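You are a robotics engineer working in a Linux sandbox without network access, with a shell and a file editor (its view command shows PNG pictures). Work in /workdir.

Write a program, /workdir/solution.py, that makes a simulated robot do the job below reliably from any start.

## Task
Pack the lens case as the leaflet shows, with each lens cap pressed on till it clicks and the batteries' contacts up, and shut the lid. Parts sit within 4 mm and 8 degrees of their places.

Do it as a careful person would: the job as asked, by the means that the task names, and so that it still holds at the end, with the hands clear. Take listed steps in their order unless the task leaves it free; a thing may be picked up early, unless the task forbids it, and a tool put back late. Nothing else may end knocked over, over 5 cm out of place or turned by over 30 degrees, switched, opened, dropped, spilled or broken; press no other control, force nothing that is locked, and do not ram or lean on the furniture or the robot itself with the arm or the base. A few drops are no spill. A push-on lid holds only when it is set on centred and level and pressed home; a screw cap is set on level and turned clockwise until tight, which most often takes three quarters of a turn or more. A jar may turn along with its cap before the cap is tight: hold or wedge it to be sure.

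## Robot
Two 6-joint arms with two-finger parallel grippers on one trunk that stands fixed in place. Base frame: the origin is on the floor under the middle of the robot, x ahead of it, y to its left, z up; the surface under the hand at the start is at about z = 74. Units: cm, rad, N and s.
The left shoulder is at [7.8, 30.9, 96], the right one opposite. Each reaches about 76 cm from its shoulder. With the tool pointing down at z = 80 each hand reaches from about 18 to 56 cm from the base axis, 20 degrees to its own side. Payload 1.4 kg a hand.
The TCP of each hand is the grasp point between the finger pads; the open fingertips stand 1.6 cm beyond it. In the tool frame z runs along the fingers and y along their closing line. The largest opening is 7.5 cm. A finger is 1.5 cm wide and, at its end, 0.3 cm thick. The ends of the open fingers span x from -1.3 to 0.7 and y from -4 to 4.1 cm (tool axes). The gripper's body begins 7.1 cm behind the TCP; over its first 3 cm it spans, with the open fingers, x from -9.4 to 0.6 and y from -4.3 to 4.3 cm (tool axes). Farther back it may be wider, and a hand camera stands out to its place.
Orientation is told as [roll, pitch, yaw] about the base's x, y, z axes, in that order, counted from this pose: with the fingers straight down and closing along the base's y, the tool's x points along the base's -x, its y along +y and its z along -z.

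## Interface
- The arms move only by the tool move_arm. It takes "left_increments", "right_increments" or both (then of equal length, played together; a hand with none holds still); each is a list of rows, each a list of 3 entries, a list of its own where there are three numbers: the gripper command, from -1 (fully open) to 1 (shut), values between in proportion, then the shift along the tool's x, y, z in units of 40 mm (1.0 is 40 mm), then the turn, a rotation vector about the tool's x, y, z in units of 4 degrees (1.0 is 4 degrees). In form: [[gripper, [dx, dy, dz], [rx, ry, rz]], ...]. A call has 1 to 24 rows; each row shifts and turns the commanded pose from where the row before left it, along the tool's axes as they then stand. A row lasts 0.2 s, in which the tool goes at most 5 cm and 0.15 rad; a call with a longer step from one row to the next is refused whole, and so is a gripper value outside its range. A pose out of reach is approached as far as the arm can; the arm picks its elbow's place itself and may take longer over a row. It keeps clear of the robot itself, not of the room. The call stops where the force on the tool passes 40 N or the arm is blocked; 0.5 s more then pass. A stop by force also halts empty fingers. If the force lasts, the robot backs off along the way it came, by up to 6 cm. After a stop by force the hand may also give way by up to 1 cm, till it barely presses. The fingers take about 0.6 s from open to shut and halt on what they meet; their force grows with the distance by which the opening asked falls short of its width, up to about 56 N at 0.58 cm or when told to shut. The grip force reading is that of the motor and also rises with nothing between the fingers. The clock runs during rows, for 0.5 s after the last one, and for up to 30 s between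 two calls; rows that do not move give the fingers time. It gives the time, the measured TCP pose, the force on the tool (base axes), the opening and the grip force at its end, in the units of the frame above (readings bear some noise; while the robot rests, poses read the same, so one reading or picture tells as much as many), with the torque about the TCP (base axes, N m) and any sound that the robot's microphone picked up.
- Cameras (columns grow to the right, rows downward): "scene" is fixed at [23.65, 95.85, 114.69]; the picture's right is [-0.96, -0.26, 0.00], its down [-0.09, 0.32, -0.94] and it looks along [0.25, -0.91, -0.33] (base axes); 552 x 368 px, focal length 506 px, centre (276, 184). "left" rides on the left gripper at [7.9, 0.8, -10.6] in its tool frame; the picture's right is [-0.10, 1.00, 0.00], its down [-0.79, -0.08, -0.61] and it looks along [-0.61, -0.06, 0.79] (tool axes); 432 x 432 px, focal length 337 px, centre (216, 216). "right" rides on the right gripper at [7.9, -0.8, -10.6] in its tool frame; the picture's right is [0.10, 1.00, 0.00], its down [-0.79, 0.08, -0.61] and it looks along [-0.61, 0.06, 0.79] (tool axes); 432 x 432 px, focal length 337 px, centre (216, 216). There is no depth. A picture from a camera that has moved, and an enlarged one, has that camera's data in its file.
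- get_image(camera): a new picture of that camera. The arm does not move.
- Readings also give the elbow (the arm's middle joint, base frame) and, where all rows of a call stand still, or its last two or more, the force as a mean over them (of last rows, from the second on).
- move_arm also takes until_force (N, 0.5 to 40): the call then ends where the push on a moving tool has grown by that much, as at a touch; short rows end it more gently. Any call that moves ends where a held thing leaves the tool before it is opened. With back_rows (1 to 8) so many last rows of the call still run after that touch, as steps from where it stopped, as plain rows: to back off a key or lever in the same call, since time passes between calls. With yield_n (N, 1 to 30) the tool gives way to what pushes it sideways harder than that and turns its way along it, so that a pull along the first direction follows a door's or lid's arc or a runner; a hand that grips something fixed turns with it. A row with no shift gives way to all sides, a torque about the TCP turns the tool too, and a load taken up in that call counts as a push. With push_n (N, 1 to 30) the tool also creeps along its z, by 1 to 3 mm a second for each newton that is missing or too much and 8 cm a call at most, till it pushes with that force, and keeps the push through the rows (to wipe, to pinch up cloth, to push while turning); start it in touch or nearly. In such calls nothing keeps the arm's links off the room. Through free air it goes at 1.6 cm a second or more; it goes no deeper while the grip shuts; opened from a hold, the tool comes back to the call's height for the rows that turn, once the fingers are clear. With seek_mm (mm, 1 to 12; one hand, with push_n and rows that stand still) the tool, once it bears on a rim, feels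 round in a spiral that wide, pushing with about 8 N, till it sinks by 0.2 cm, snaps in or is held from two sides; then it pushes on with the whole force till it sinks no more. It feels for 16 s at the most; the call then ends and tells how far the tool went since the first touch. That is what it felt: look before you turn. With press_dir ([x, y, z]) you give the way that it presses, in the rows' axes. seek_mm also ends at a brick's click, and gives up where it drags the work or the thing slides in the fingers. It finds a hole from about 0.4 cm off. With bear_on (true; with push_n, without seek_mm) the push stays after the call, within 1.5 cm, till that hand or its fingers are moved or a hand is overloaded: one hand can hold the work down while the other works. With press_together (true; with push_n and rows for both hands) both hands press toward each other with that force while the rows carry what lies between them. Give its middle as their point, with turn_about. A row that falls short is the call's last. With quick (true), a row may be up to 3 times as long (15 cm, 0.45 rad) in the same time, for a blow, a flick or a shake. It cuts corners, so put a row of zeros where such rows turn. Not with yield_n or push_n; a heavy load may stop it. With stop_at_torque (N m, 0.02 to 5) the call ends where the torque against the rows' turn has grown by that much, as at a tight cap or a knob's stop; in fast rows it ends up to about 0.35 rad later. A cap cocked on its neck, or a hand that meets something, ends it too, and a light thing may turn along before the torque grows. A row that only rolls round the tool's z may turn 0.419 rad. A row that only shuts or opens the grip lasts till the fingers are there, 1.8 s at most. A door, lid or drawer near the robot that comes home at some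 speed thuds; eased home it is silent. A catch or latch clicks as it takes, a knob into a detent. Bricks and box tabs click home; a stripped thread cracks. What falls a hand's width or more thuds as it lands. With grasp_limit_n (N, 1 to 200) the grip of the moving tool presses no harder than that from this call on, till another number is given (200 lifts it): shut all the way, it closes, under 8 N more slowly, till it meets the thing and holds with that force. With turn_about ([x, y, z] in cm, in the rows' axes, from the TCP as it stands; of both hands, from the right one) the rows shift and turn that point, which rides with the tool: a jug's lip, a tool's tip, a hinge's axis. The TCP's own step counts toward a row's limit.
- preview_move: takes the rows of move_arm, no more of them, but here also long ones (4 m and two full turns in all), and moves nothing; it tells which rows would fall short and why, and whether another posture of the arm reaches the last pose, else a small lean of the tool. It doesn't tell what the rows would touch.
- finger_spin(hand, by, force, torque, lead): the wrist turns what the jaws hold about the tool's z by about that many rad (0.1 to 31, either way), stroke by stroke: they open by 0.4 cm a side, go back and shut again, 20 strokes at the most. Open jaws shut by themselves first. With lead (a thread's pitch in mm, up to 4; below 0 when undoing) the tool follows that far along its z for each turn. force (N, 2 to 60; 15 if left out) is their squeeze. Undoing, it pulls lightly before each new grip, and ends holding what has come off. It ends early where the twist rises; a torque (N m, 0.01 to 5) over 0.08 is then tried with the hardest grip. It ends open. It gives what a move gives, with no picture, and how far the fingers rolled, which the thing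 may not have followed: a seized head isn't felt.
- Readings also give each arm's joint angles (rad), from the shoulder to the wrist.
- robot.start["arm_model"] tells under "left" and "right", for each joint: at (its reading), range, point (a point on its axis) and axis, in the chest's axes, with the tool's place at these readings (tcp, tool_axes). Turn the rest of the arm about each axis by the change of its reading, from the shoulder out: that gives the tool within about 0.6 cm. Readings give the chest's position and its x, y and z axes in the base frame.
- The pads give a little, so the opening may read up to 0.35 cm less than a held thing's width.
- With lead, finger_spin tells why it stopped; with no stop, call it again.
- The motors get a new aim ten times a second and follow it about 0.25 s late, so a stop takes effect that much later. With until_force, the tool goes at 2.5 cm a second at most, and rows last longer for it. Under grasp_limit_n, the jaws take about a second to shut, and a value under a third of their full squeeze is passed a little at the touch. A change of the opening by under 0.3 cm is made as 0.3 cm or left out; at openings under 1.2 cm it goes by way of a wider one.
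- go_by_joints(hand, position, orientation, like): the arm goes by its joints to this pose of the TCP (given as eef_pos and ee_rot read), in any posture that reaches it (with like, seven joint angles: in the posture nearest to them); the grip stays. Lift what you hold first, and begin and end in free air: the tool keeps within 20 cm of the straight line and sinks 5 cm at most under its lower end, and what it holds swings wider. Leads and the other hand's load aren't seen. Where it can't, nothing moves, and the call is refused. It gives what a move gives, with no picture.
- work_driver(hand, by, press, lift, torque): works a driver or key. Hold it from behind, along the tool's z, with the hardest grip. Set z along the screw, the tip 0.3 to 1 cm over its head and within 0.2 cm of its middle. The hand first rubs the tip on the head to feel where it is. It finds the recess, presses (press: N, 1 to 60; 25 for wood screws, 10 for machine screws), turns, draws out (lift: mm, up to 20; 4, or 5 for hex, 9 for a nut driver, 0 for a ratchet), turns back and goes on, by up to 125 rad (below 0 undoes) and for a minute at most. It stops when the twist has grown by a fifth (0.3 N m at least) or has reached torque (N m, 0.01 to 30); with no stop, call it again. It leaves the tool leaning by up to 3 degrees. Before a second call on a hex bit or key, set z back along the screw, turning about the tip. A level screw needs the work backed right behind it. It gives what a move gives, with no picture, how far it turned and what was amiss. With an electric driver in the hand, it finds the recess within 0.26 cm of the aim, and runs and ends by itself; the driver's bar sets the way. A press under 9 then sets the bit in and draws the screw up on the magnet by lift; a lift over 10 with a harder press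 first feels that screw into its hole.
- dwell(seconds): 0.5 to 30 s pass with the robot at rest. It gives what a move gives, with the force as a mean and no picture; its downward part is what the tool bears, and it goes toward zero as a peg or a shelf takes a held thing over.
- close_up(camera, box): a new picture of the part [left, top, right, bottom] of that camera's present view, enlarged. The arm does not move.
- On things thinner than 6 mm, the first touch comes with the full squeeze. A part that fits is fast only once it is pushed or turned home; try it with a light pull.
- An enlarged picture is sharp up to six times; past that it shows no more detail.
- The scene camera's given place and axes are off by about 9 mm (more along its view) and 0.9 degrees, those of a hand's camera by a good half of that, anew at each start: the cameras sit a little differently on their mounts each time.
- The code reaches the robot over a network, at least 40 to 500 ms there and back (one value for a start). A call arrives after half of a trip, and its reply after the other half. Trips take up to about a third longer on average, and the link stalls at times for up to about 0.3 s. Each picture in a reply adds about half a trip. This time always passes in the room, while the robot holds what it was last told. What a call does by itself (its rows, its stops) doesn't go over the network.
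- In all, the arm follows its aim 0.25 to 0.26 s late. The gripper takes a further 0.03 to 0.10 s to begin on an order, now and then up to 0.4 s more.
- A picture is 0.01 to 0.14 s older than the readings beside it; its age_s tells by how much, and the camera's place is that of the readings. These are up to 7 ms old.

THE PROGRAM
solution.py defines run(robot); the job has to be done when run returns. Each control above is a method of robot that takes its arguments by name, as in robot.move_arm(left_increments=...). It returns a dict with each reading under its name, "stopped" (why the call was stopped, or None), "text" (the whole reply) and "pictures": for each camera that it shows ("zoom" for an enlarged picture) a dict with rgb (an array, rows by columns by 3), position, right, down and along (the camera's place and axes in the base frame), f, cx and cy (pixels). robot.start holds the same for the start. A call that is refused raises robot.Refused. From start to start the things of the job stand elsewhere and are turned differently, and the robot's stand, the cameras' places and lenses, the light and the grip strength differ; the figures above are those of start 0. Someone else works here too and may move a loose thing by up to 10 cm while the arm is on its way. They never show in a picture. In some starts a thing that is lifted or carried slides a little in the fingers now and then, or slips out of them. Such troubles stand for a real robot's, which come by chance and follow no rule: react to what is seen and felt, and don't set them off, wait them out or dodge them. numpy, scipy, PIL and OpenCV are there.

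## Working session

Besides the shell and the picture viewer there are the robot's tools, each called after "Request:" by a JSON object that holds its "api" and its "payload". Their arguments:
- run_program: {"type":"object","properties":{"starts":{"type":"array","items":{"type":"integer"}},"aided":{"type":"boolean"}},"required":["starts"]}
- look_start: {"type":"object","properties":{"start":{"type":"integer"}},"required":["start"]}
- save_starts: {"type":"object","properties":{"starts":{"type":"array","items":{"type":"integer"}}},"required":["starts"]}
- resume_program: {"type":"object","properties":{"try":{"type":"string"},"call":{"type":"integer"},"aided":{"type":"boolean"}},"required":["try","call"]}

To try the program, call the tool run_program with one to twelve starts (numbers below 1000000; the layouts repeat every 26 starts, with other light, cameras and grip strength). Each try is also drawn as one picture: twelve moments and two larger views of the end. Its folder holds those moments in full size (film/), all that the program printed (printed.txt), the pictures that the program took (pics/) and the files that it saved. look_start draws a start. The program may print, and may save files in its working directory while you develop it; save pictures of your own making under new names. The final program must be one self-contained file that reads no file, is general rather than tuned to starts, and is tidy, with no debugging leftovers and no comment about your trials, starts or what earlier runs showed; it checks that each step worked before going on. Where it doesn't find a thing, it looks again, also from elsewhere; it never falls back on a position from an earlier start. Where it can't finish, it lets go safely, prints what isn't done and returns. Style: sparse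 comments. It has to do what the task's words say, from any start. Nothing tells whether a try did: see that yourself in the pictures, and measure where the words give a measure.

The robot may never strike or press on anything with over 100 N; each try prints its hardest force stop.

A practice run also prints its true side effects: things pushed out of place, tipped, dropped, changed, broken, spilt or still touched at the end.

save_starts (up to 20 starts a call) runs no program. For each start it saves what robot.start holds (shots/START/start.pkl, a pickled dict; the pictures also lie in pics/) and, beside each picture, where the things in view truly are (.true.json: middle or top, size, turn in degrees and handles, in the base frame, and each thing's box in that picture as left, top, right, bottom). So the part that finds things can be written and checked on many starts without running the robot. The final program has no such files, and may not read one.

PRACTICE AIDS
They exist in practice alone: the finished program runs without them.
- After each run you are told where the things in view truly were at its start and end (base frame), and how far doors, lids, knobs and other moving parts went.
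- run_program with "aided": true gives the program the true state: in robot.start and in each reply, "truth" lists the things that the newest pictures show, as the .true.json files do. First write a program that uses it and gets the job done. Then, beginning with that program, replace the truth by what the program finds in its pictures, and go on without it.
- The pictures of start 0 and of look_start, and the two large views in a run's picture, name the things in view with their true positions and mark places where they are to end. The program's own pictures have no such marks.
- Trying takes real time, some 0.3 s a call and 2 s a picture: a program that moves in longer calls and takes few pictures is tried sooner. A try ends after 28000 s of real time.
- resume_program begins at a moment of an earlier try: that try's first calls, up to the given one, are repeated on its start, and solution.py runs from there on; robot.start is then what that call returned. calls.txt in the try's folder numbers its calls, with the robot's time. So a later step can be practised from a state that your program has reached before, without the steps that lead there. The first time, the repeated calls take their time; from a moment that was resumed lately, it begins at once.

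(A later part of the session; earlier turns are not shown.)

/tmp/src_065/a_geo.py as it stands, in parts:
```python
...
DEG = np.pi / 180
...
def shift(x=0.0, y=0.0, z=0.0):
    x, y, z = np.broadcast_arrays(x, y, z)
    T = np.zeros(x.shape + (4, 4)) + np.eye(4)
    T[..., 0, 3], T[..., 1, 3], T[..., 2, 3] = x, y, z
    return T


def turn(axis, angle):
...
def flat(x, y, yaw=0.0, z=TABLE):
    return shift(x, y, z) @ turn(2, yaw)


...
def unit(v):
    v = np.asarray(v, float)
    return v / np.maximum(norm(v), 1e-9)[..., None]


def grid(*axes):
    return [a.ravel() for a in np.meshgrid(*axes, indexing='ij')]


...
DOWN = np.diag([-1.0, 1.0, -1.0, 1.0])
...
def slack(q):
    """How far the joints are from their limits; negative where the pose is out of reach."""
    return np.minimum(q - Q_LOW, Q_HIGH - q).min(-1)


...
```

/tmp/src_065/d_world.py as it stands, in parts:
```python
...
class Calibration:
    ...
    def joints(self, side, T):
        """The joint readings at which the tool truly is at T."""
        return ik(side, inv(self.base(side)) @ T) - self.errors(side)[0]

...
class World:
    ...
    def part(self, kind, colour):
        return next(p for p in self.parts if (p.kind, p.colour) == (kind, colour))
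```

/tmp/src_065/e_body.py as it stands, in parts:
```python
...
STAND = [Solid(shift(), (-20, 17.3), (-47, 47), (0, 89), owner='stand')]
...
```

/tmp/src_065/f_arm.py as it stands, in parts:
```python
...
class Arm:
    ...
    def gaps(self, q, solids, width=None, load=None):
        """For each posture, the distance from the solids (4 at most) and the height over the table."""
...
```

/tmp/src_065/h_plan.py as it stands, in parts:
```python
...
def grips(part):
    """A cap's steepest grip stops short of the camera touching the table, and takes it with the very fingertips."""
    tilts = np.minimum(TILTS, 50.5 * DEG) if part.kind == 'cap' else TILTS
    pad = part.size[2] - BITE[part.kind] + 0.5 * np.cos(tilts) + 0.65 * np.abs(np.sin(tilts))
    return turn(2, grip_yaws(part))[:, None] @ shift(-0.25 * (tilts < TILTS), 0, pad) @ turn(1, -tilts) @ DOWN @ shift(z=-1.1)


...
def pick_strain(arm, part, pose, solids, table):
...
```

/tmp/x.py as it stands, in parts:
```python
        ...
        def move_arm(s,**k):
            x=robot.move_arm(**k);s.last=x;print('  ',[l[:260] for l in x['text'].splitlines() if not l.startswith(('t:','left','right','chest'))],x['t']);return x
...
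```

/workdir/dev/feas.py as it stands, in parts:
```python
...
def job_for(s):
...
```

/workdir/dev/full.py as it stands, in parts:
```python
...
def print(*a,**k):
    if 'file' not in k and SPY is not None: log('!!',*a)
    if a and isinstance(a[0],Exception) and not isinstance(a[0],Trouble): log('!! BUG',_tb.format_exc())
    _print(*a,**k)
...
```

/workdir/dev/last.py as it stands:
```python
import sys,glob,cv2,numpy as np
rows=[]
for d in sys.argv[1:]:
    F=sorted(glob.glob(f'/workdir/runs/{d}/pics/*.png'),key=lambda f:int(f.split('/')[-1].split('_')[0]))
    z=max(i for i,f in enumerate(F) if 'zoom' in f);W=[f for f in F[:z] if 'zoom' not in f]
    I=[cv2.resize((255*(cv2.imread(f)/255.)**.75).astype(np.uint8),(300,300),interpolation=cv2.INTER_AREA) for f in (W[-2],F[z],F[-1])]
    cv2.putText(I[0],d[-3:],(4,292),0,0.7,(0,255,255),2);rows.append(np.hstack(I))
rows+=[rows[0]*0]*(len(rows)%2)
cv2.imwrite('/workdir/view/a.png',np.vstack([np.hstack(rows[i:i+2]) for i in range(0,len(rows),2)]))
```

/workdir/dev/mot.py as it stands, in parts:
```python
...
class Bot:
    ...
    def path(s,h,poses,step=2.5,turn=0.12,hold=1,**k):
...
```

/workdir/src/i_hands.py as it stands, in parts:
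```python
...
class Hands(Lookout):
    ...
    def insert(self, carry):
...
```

View /workdir/view/a.png

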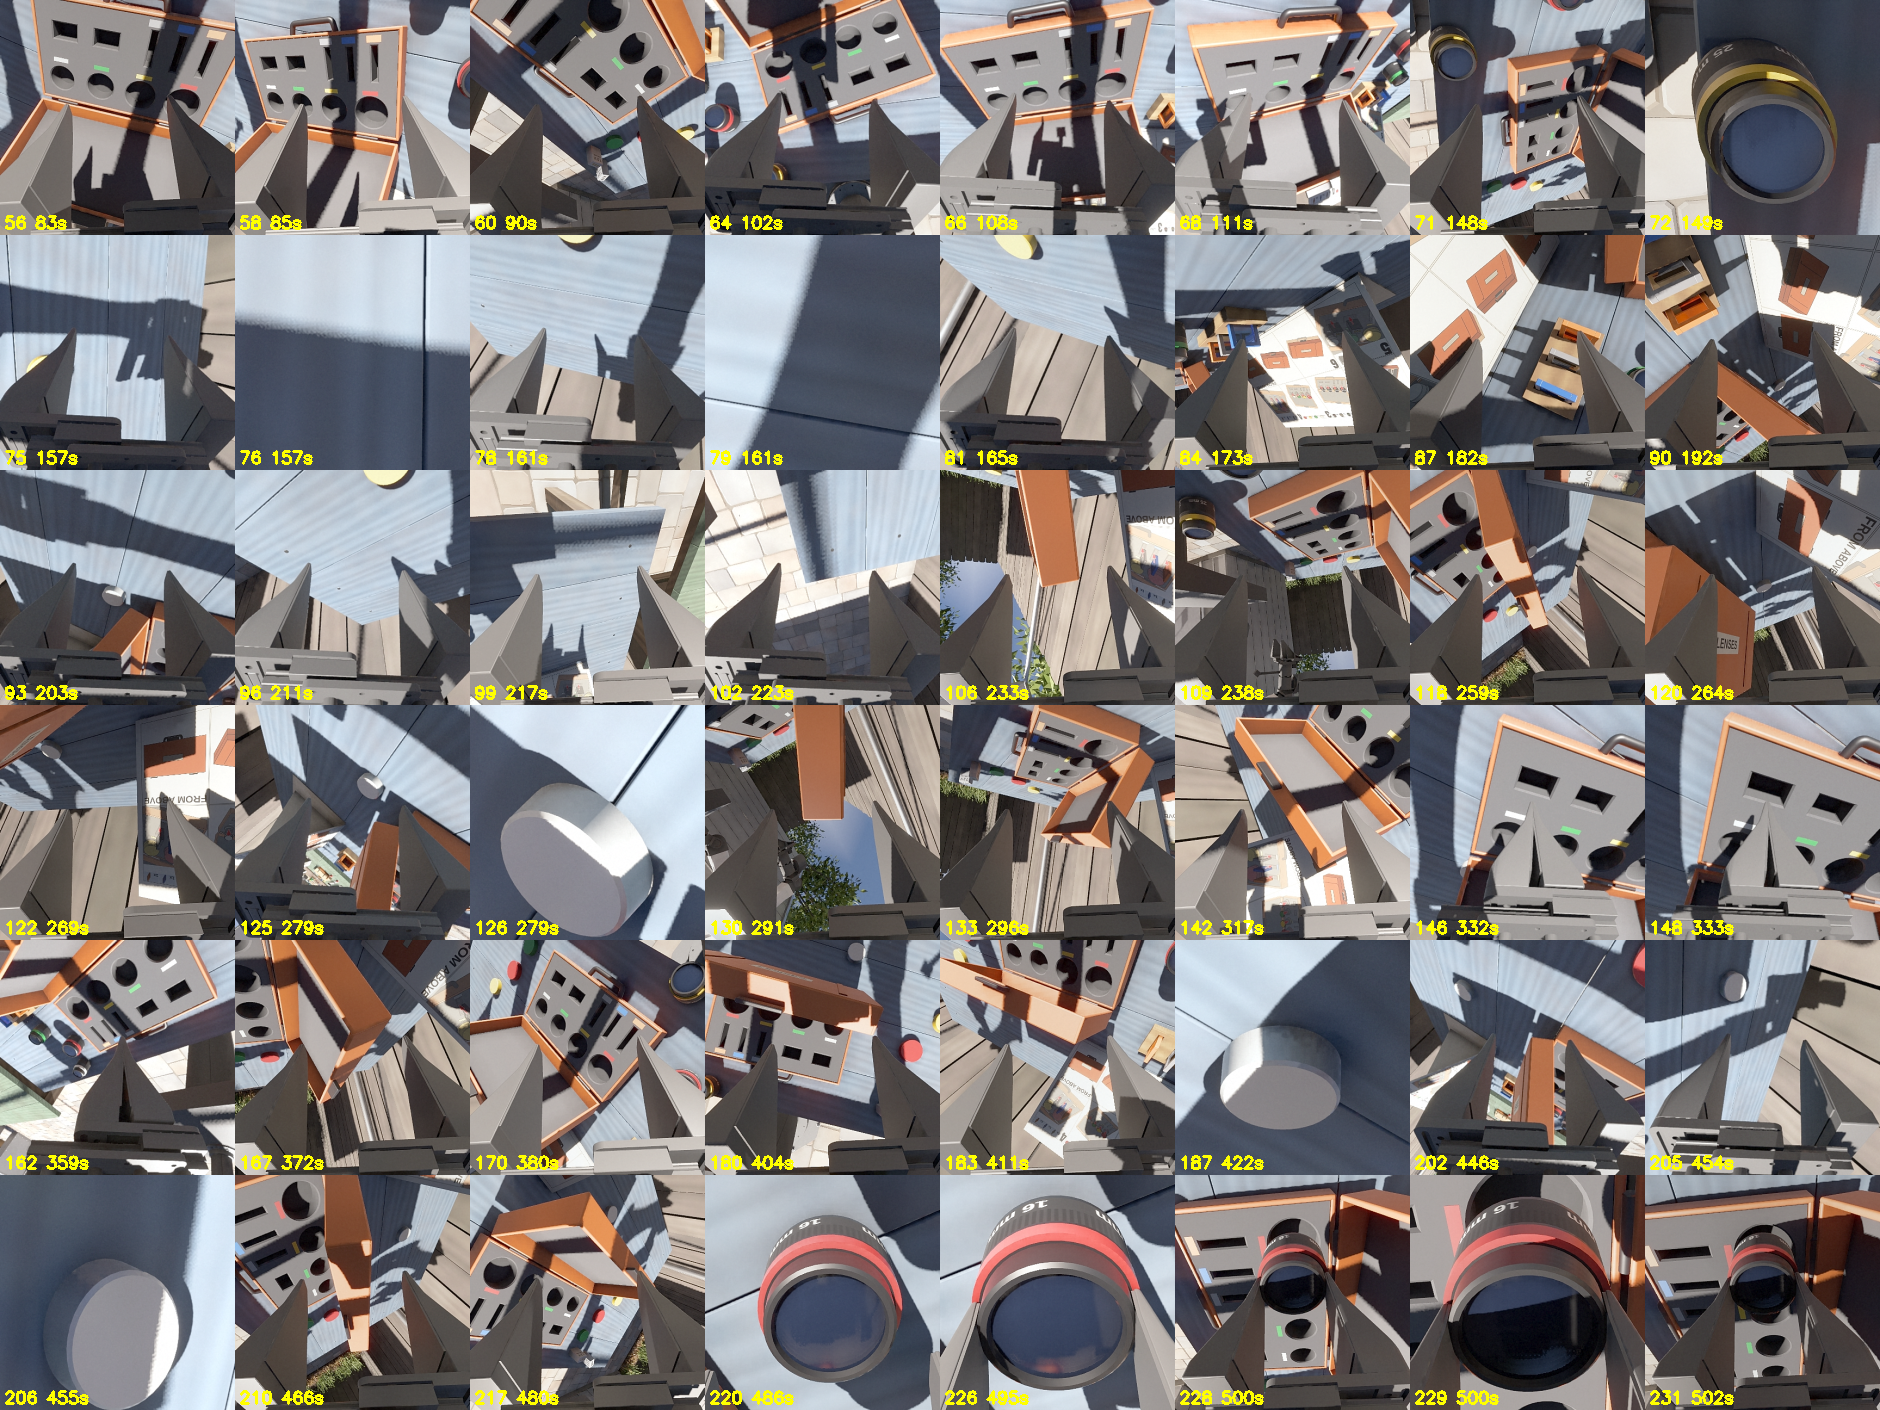

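```bash
cd /workdir; sed -n '184,203p' runs/067_start177/calls.txt | tr '\n' ';'; echo; grep -n "^16[1-9] \|^17[0-3] " runs/059_start99/trace.txt | cut -c1-130; sed -n '/MOVE white cap/,/MOVE lid right 108/p' runs/059_start99/log.txt | cut -c1-150 | head -24
```

```text
184 415.7 s move_arm;185 417.0 s move_arm;186 421.4 s move_arm;187 421.6 s close_up;188 423.8 s move_arm;189 424.8 s move_arm;190 425.9 s move_arm;191 426.9 s move_arm;192 428.6 s move_arm;193 429.9 s move_arm;194 430.7 s move_arm;195 431.6 s move_arm;196 433.8 s move_arm;197 435.5 s move_arm;198 436.6 s move_arm;199 438.4 s move_arm;200 442.1 s move_arm;201 446.2 s move_arm;202 446.4 s get_image;203 452.7 s move_arm;
203:162 371.3 right 1 at [ 32.51   4.2  104.05] off [0.03 0.04 0.01] F [-0.8  1.   0.5] w 6.0 {'grasp_limit_n': 50}
205:163 377.3 right 24 at [ 65.11 -13.47  82.58] off [ 0.27 -0.07 -0.02] F [6.3 0.6 0.3] w 6.0 {}
207:164 378.4 right 2 at [ 65.1  -13.42  82.55] off [ 0.26 -0.02 -0.05] F [0.  0.  0.8] w 6.0 {}
209:166 380.0 right 2 at [ 65.1  -13.42  82.55] off [ 0. -0. -0.] F [ 1.3 -0.2  0.5] w 6.0 {}
211:167 382.0 right 6 at [ 64.83 -13.4   84.62] off [-0.26  0.02 -0.93] F [-3.6 -0.4 -0.2] w 6.0 {}
213:168 383.7 right 4 at [ 64.77 -13.5   85.99] off [-0.06 -0.1  -0.01] F [-0.6  1.  -0.1] w 6.0 {}
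215:169 390.4 right 24 at [ 62.78 -11.78  95.67] off [ 0.06 -0.01  0.66] F [-14.1  -3.4  -3.7] w 6.0 {}
217:170 394.4 right 16 at [ 60.75 -11.37  97.1 ] off [ 0.06 -0.02  0.65] F [-1.6 -0.9 -1.3] w 6.0 {}
219:172 398.5 right 13 at [ 66.69 -10.47  89.19] off [-0.19  0.05  0.41] F [-2.8 -1.1 -0.5] w 6.0 {}
[161 367s] MOVE white cap right tilt 48 48 lean 0 0 cost 8.6 from [ 67.1  -10.29] err 0.44 aside [ 55.14 -24.43]
[165 378s]   refit white cap m0.22 s0.57 moved [ 0.04  0.49 -0.04]
[165 378s] !! the white cap is not where it was thought to be
[165 378s] RECOVER
[174 398s]   refit white cap m0.84 s0.95 moved [ 0.18 -0.07  0.12]
[174 398s]   search True [('blue filter', 0.81)] leaflet True
[174 398s]   search True [('blue filter', 0.81)] leaflet True
[174 398s] MOVE white cap right tilt 48 48 lean 0 0 cost 8.6 from [ 66.83 -10.39] err 0.17 aside [ 42.38 -36.19]
[178 411s]   refit white cap m0.32 s0.68 moved [ 0.12  0.53 -0.07]
[178 411s] !! the white cap is not where it was thought to be
[178 411s] RECOVER
[186 423s]   refit white cap m0.81 s0.95 moved [-0.01 -0.82  0.07]
[186 423s]   search True [('blue filter', 0.81)] leaflet True
[186 423s]   search True [('blue filter', 0.81)] leaflet True
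[186 423s] MOVE white cap right tilt 48 48 lean 0 0 cost 8.7 from [ 66.74 -10.37] err 0.08 aside [ 55.17 -25.61]
[189 430s]   refit white cap m0.18 s0.44 moved [ 0.19  0.8  -0.04]
[194 439s]   hold s0.96 n26 w4.18 shift [-0.11 -0.05 -0.26] turn [-0.22 -1.06  0.24]
[196 445s]   hold s1.00 n27 w4.18 shift [-0.28  0.02 -0.02] turn [ 0.11 -1.3  -0.11]
[203 457s]   refit white cap m0.59 s0.80 moved [ 0.03 -0.03  0.09]
[203 457s] MOVE lid right 108 1.0 [ 13.   -17.6    1.57   0.     0.    -0.6    0.58   1.57]
[394 811s] MOVE white cap right tilt 16 16 lean 0 0 cost 2.2 from [ 55.62 -25.54] err 0.14 SEAT
[398 824s]   refit white cap m0.78 s0.94 moved [-0.06 -0.12  0.07]
[403 832s]   hold s1.00 n36 w4.16 shift [0.27 0.02 0.12] turn [ 0.   -0.12  0.  ]
[407 842s]   hold s1.00 n36 w4.16 shift [0.24 0.01 0.14] turn [ 0.16 -0.15  0.04]
```

```bash
cd /workdir; cat > solution.py <<'EOF'
def run(robot):
    def show(r):
        print({k: v for k, v in r.items() if k in ('right_eef_pos', 'right_ee_rot', 'right_gripper_width', 'right_joint angles', 'right_ft_force')})
        for cam in ('right', 'scene'):
            print(cam, [o for o in robot.get_image(camera=cam)['truth'] if o['name'] == 'white lens cap'])
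    show(robot.start)
    show(robot.move_arm(right_increments=[[1, [0, 0, 0], [0, 0, 0]]] * 6))
EOF
```

```text
(no output)
```

Request:
{"api": "resume_program", "payload": {"try": "067_start177", "call": 195, "aided": true}}

```text
start 177: the program ran to its end; ended at 435 s after 5 calls; force stops 0; side effects: none; picture: runs/068_start177/film.png
truly, at the start (base frame, cm): lens case middle [46.0, 0.4, 75.9], turned -77.0 degrees; red-ringed lens middle [39.7, 25.0, 76.4], turned -169.0 degrees; yellow-ringed lens middle [27.2, 15.2, 76.6], turned 140.0 degrees; green-ringed lens middle [48.1, 32.1, 76.7], turned -166.0 degrees; white-ringed lens middle [32.0, 29.1, 76.9], turned -151.0 degrees; orange filter middle [57.4, 28.3, 77.1], turned -92.0 degrees; blue filter middle [57.7, 36.7, 77.1], turned -92.0 degrees; grey filter middle [57.6, 32.5, 77.1], turned -92.0 degrees; camera battery middle [32.4, -26.6, 76.6], turned 109.0 degrees; camera battery middle [30.9, -34.9, 76.6], turned 39.0 degrees; red lens cap middle [47.7, -29.3, 74.7], turned -60.0 degrees; yellow lens cap middle [56.7, -35.7, 74.7], turned -118.0 degrees; green lens cap middle [39.0, -26.5, 74.7], turned 36.0 degrees; lens case lid middle [61.5, 3.9, 85.5], turned to 108.0 degrees (shut 0.0, open 108.0); filter rack middle [57.6, 32.5, 75.0], turned -92.0 degrees
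truly, at the end (base frame, cm): lens case middle [42.5, 1.9, 75.9], turned -89.0 degrees; red-ringed lens middle [39.7, 25.0, 76.4], turned -169.0 degrees; yellow-ringed lens middle [27.2, 15.2, 76.6], turned 140.0 degrees; green-ringed lens middle [48.1, 32.1, 76.7], turned -166.0 degrees; white-ringed lens middle [32.0, 29.1, 76.9], turned -151.0 degrees; orange filter middle [57.4, 28.3, 77.1], turned -92.0 degrees; blue filter middle [57.7, 36.7, 77.1], turned -92.0 degrees; grey filter middle [57.6, 32.5, 77.1], turned -92.0 degrees; camera battery middle [32.4, -26.6, 76.6], turned 109.0 degrees; camera battery middle [30.9, -34.9, 76.6], turned 39.0 degrees; red lens cap middle [47.7, -29.3, 74.7], turned -60.0 degrees; yellow lens cap middle [56.7, -35.7, 74.7], turned -118.0 degrees; green lens cap middle [39.0, -26.5, 74.7], turned 36.0 degrees; white lens cap middle [74.7, -7.1, 74.7], turned 7.0 degrees; lens case lid middle [51.4, 2.1, 87.3], turned to 63.4 degrees (shut 0.0, open 108.0); leaflet middle [76.8, 31.0, 87.3], turned -93.0 degrees
truly, parts that move: lens case lid turns from 0 (shut) to 108 (open) degrees: 108 at the start, 63.4 to 108 on the way, 63.4 at the end
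{'right_eef_pos': [66.4, -9.91, 76.53], 'right_ee_rot': [0.007, -0.723, 0.627], 'right_ft_force': [-2.6, -1.5, 1.3], 'right_gripper_width': 5.96, 'right_joint angles': [0.278, 1.272, 0.0, 0.785, 0.393, 1.337, -0.265]}
right [{'name': 'white lens cap', 'centre': [74.7, -7.1, 74.7], 'size': [4.3, 4.3, 1.4], 'yaw': 7.0, 'tilt': 0, 'foot_top_z': [74.0, 75.4]}]
scene [{'name': 'white lens cap', 'centre': [74.7, -7.1, 74.7], 'size': [4.3, 4.3, 1.4], 'yaw': 7.0, 'tilt': 0, 'foot_top_z': [74.0, 75.4]}]
{'right_eef_pos': [66.45, -9.88, 76.32], 'right_ee_rot': [0.005, -0.726, 0.626], 'right_ft_force': [1.2, -0.2, -0.2], 'right_gripper_width': 0.0, 'right_joint angles': [0.278, 1.276, 0.0, 0.789, 0.384, 1.337, -0.265]}
right [{'name': 'white lens cap', 'centre': [74.7, -7.1, 74.7], 'size': [4.3, 4.3, 1.4], 'yaw': 7.0, 'tilt': 0, 'foot_top_z': [74.0, 75.4]}]
scene [{'name': 'white lens cap', 'centre': [74.7, -7.1, 74.7], 'size': [4.3, 4.3, 1.4], 'yaw': 7.0, 'tilt': 0, 'foot_top_z': [74.0, 75.4]}]
```

```bash
cd /workdir; cp dev/final_067.py solution.py; ls runs/068*/pics
```

```text
232_right.json
232_right.png
233_scene.json
233_scene.png
235_right.json
235_right.png
236_scene.json
236_scene.png
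```

```bash
cd /workdir; sed -n 100,160p src/a_geo.py; cat > /tmp/reach.py <<'EOF'
import sys; sys.path.insert(0,'/workdir/dev')
from feas import *
j=job_for(21);w=j.world;a=j.arms[0]
cap=w.part('cap','white')
u=unit(np.array([74.7-7.8,-7.1+30.9]));head=np.arctan2(u[1],u[0])
for r in np.arange(62,76,1.):
    P=flat(*(np.array([7.8,-30.9])+r*u),head)
    c=pick_strain(a,cap,P,STAND,grips(cap)).min()
    # fingertip press on the cap's top
    t,ro=grid(np.radians(np.arange(30,85,2.5)),np.radians(np.arange(-115,116,11.5)))
    out=[]
    for off,z,wd in((-0.8,1.4,0),(2.6,0.6,0)):
        T=P@shift(off,0,z)@turn(1,-t)@DOWN@turn(2,ro)@shift(z=-1.6)
        q=a.joints(T);g=a.gaps(q,STAND,wd)
        ok=(slack(q)>0.02)&(g[:,1]>0.3)
        k=np.argmax(np.where(ok,q[:,2],-9))
        out.append((int(ok.sum()),round(t[k]/DEG),round(ro[k]/DEG),round(q[k,2],2)) if ok.any() else None)
    print(r,round(c,1),out)
EOF
cd dev; python /tmp/reach.py
```

```text
# Arm kinematics. side is +1 for the left arm and -1 for the right one.
# Joints: heading, shoulder, elbow, wrist pitch, wrist side, roll.

UPPER, FORE, WRIST, HAND, OFFSET, BEND = 26.4, 25.23, 7.41, 16.64, 4.4, 0.24
Q_LOW = np.array([-1.9, -1.1, BEND + 0.22, -1.5, -1.48, -2.0])
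Q_HIGH = np.array([1.9, 1.7, 2.7, 1.5, 1.48, 2.0])
# Near the arm's full stretch the joints' friction reads as a large force.
Q_BENT = Q_LOW + [0, 0, 0.25, 0, 0, 0]
Q_SPARE = np.array([0.3, 0.3, 0.17, 0.028, 0.045, 0.05])
STIFFNESS = np.array([80, 80, 80, 10, 10, 10]) * 100.0
DOWN = np.diag([-1.0, 1.0, -1.0, 1.0])


def links(side, q):
    q = np.moveaxis(np.asarray(q, float), -1, 0)
    upper = shift(6, 30 * side, 96) @ turn(2, q[0]) @ shift(2) @ turn(1, q[1])
    fore = upper @ shift(z=UPPER) @ turn(1, q[2] - BEND)
    wrist = fore @ shift(z=FORE) @ turn(1, q[3] + BEND)
    tool = wrist @ shift(z=WRIST) @ turn(0, q[4]) @ turn(2, q[5]) @ shift(OFFSET, 0, HAND)
    return upper, fore, wrist, tool


def fk(side, q):
    return links(side, q)[3]


def ik(side, T):
    joint = T[..., :3, 3] - T[..., :3, :3] @ [OFFSET, 0, HAND] - [6, 30 * side, 96]
    heading = np.arctan2(joint[..., 1], joint[..., 0])
    M = turn(2, -heading) @ T
    pitch = np.arctan2(M[..., 0, 2], M[..., 2, 2]) % (2 * np.pi)
    r = norm(joint[..., :2]) - 2 - WRIST * np.sin(pitch)
    z = joint[..., 2] - WRIST * np.cos(pitch)
    elbow = np.arccos(np.clip((r * r + z * z - UPPER ** 2 - FORE ** 2) / (2 * UPPER * FORE), -1, 1))
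    shoulder = np.arctan2(r, z) - np.arctan2(FORE * np.sin(elbow), UPPER + FORE * np.cos(elbow))
    return np.stack([heading, shoulder, elbow + BEND, pitch - shoulder - elbow - BEND,
                     -np.arcsin(np.clip(M[..., 1, 2], -1, 1)), np.arctan2(M[..., 1, 0], M[..., 1, 1])], -1)


def slack(q):
    """How far the joints are from their limits; negative where the pose is out of reach."""
    return np.minimum(q - Q_LOW, Q_HIGH - q).min(-1)


def outreach(q):
    """How far wrist and fingers stand out from the shoulder's upright axis."""
    _, _, wrist, tool = links(0, q * [0, 1, 1, 1, 1, 1])
    return np.minimum((wrist @ shift(z=WRIST))[..., 0, 3], tool[..., 0, 3]) - 6


def loaded(side, q, force):
    """The joint angles to ask for so that the soft joints, held at q, push with this force."""
    levers = (fk(side, q[..., None, :] + 1e-4 * np.eye(6)) - fk(side, q)[..., None, :, :])[..., :3, 3] / 1e-4
    return q + levers @ force / STIFFNESS


def camera_mount(side):
    along = unit([-0.6097, -0.0593 * side, 0.7904])
    right = unit([-0.0975 * side, 0.9952, 0.0])
62.0 1.7 [(263, 70, -69, np.float64(1.7)), (95, 63, -92, np.float64(1.46))]
63.0 2.0 [(254, 70, -69, np.float64(1.64)), (87, 63, -92, np.float64(1.39))]
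64.0 2.3 [(242, 70, -69, np.float64(1.58)), (76, 63, -92, np.float64(1.32))]
65.0 2.3 [(228, 70, -69, np.float64(1.52)), (65, 63, -92, np.float64(1.24))]
66.0 2.5 [(211, 70, -69, np.float64(1.46)), (54, 63, -92, np.float64(1.16))]
67.0 2.7 [(189, 70, -69, np.float64(1.39)), (44, 63, -92, np.float64(1.07))]
68.0 3.4 [(166, 70, -69, np.float64(1.32)), (32, 63, -92, np.float64(0.97))]
69.0 inf [(142, 70, -69, np.float64(1.24)), (20, 63, -92, np.float64(0.85))]
70.0 inf [(116, 70, -69, np.float64(1.16)), (8, 63, -92, np.float64(0.71))]
71.0 inf [(92, 70, -69, np.float64(1.07)), (1, 63, -92, np.float64(0.5))]
72.0 inf [(69, 70, -69, np.float64(0.97)), None]
73.0 inf [(47, 70, -69, np.float64(0.86)), None]
74.0 inf [(22, 70, -69, np.float64(0.72)), None]
75.0 inf [(1, 70, -69, np.float64(0.51)), None]
```

```bash
cd /workdir; cmp solution.py dev/final_067.py && cmp solution.py runs/067_start180/solution.py && echo same; python dev/last.py 067_start166 067_start170 067_start171 067_start172 067_start173 067_start174 067_start175 067_start176 067_start178 067_start179 067_start180
```

```text
same
```

View /workdir/view/a.png

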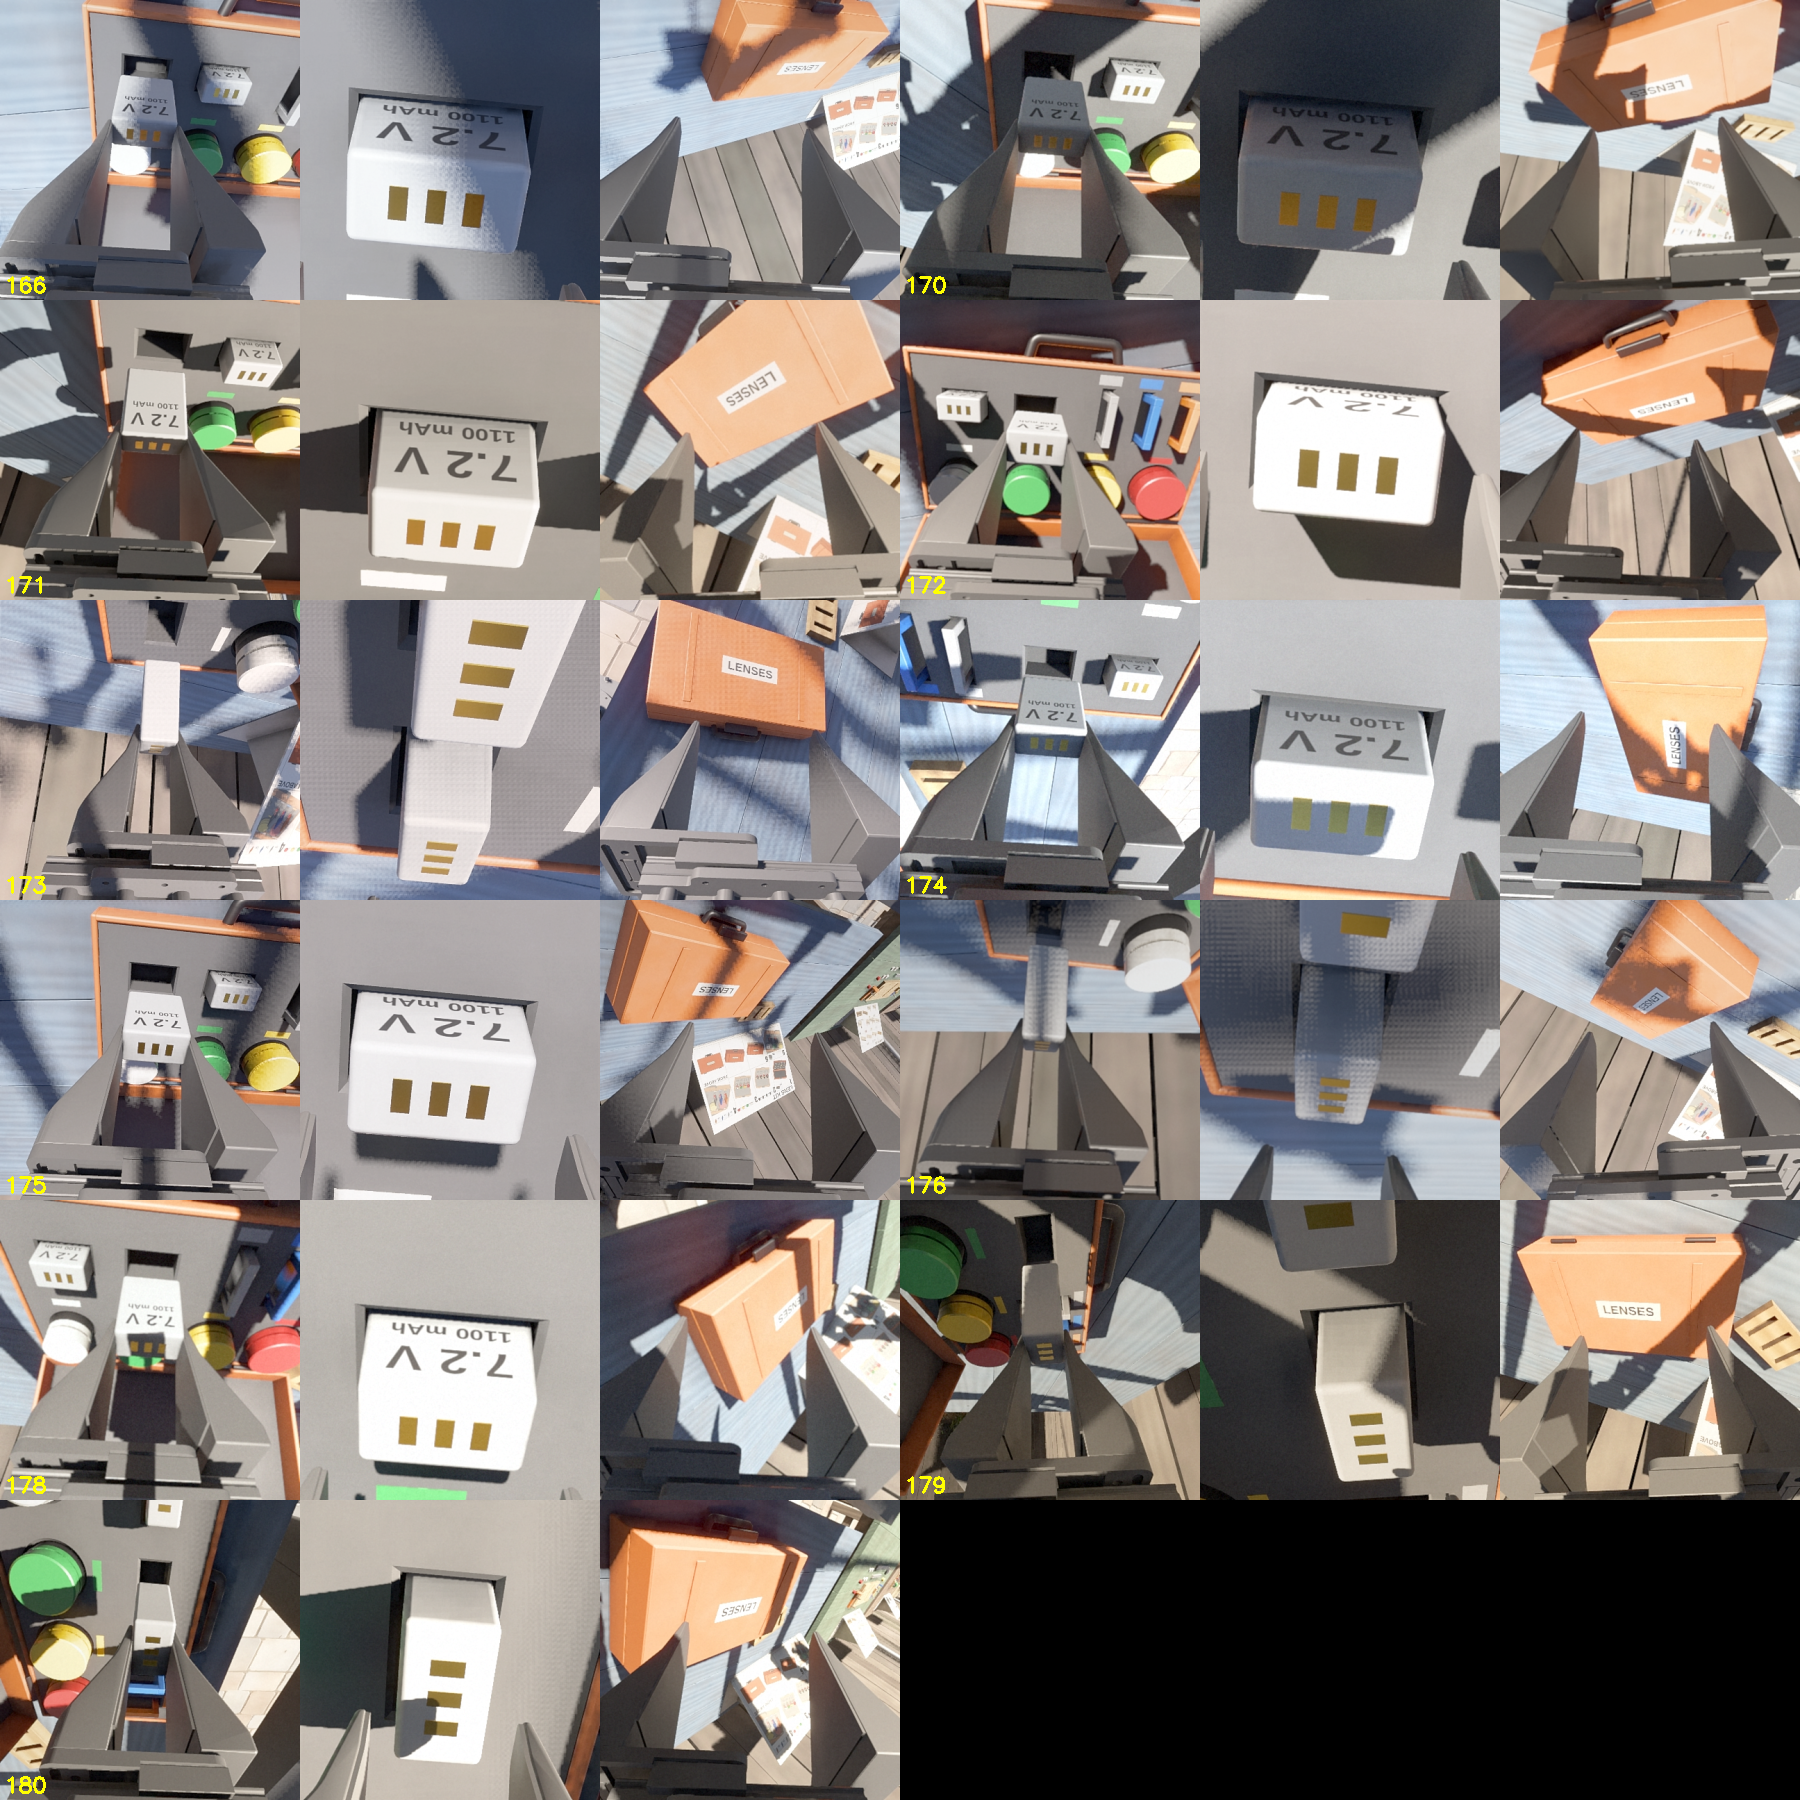

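```bash
cd /workdir; python - <<'EOF'
import glob,cv2,numpy as np
rows=[]
for s in (170,171,173,174,176,179):
    F=sorted(glob.glob(f'runs/067_start{s}/pics/*.png'),key=lambda f:int(f.split('/')[-1].split('_')[0]))
    W=[f for f in F if 'zoom' not in f]
    z=max(i for i,f in enumerate(F) if 'zoom' in f);n=len([f for f in F[:z] if 'zoom' not in f])
    pick=[W[n-8],W[n-6],W[n-4],W[n-3],W[n],W[min(n+1,len(W)-1)]]
    I=[cv2.resize((255*(cv2.imread(f)/255.)**.7).astype(np.uint8),(300,300),interpolation=cv2.INTER_AREA) for f in pick]
    cv2.putText(I[0],str(s),(4,292),0,0.7,(0,255,255),2);rows.append(np.hstack(I))
cv2.imwrite('view/a.png',np.vstack(rows))
EOF
```

```text
(no output)
```

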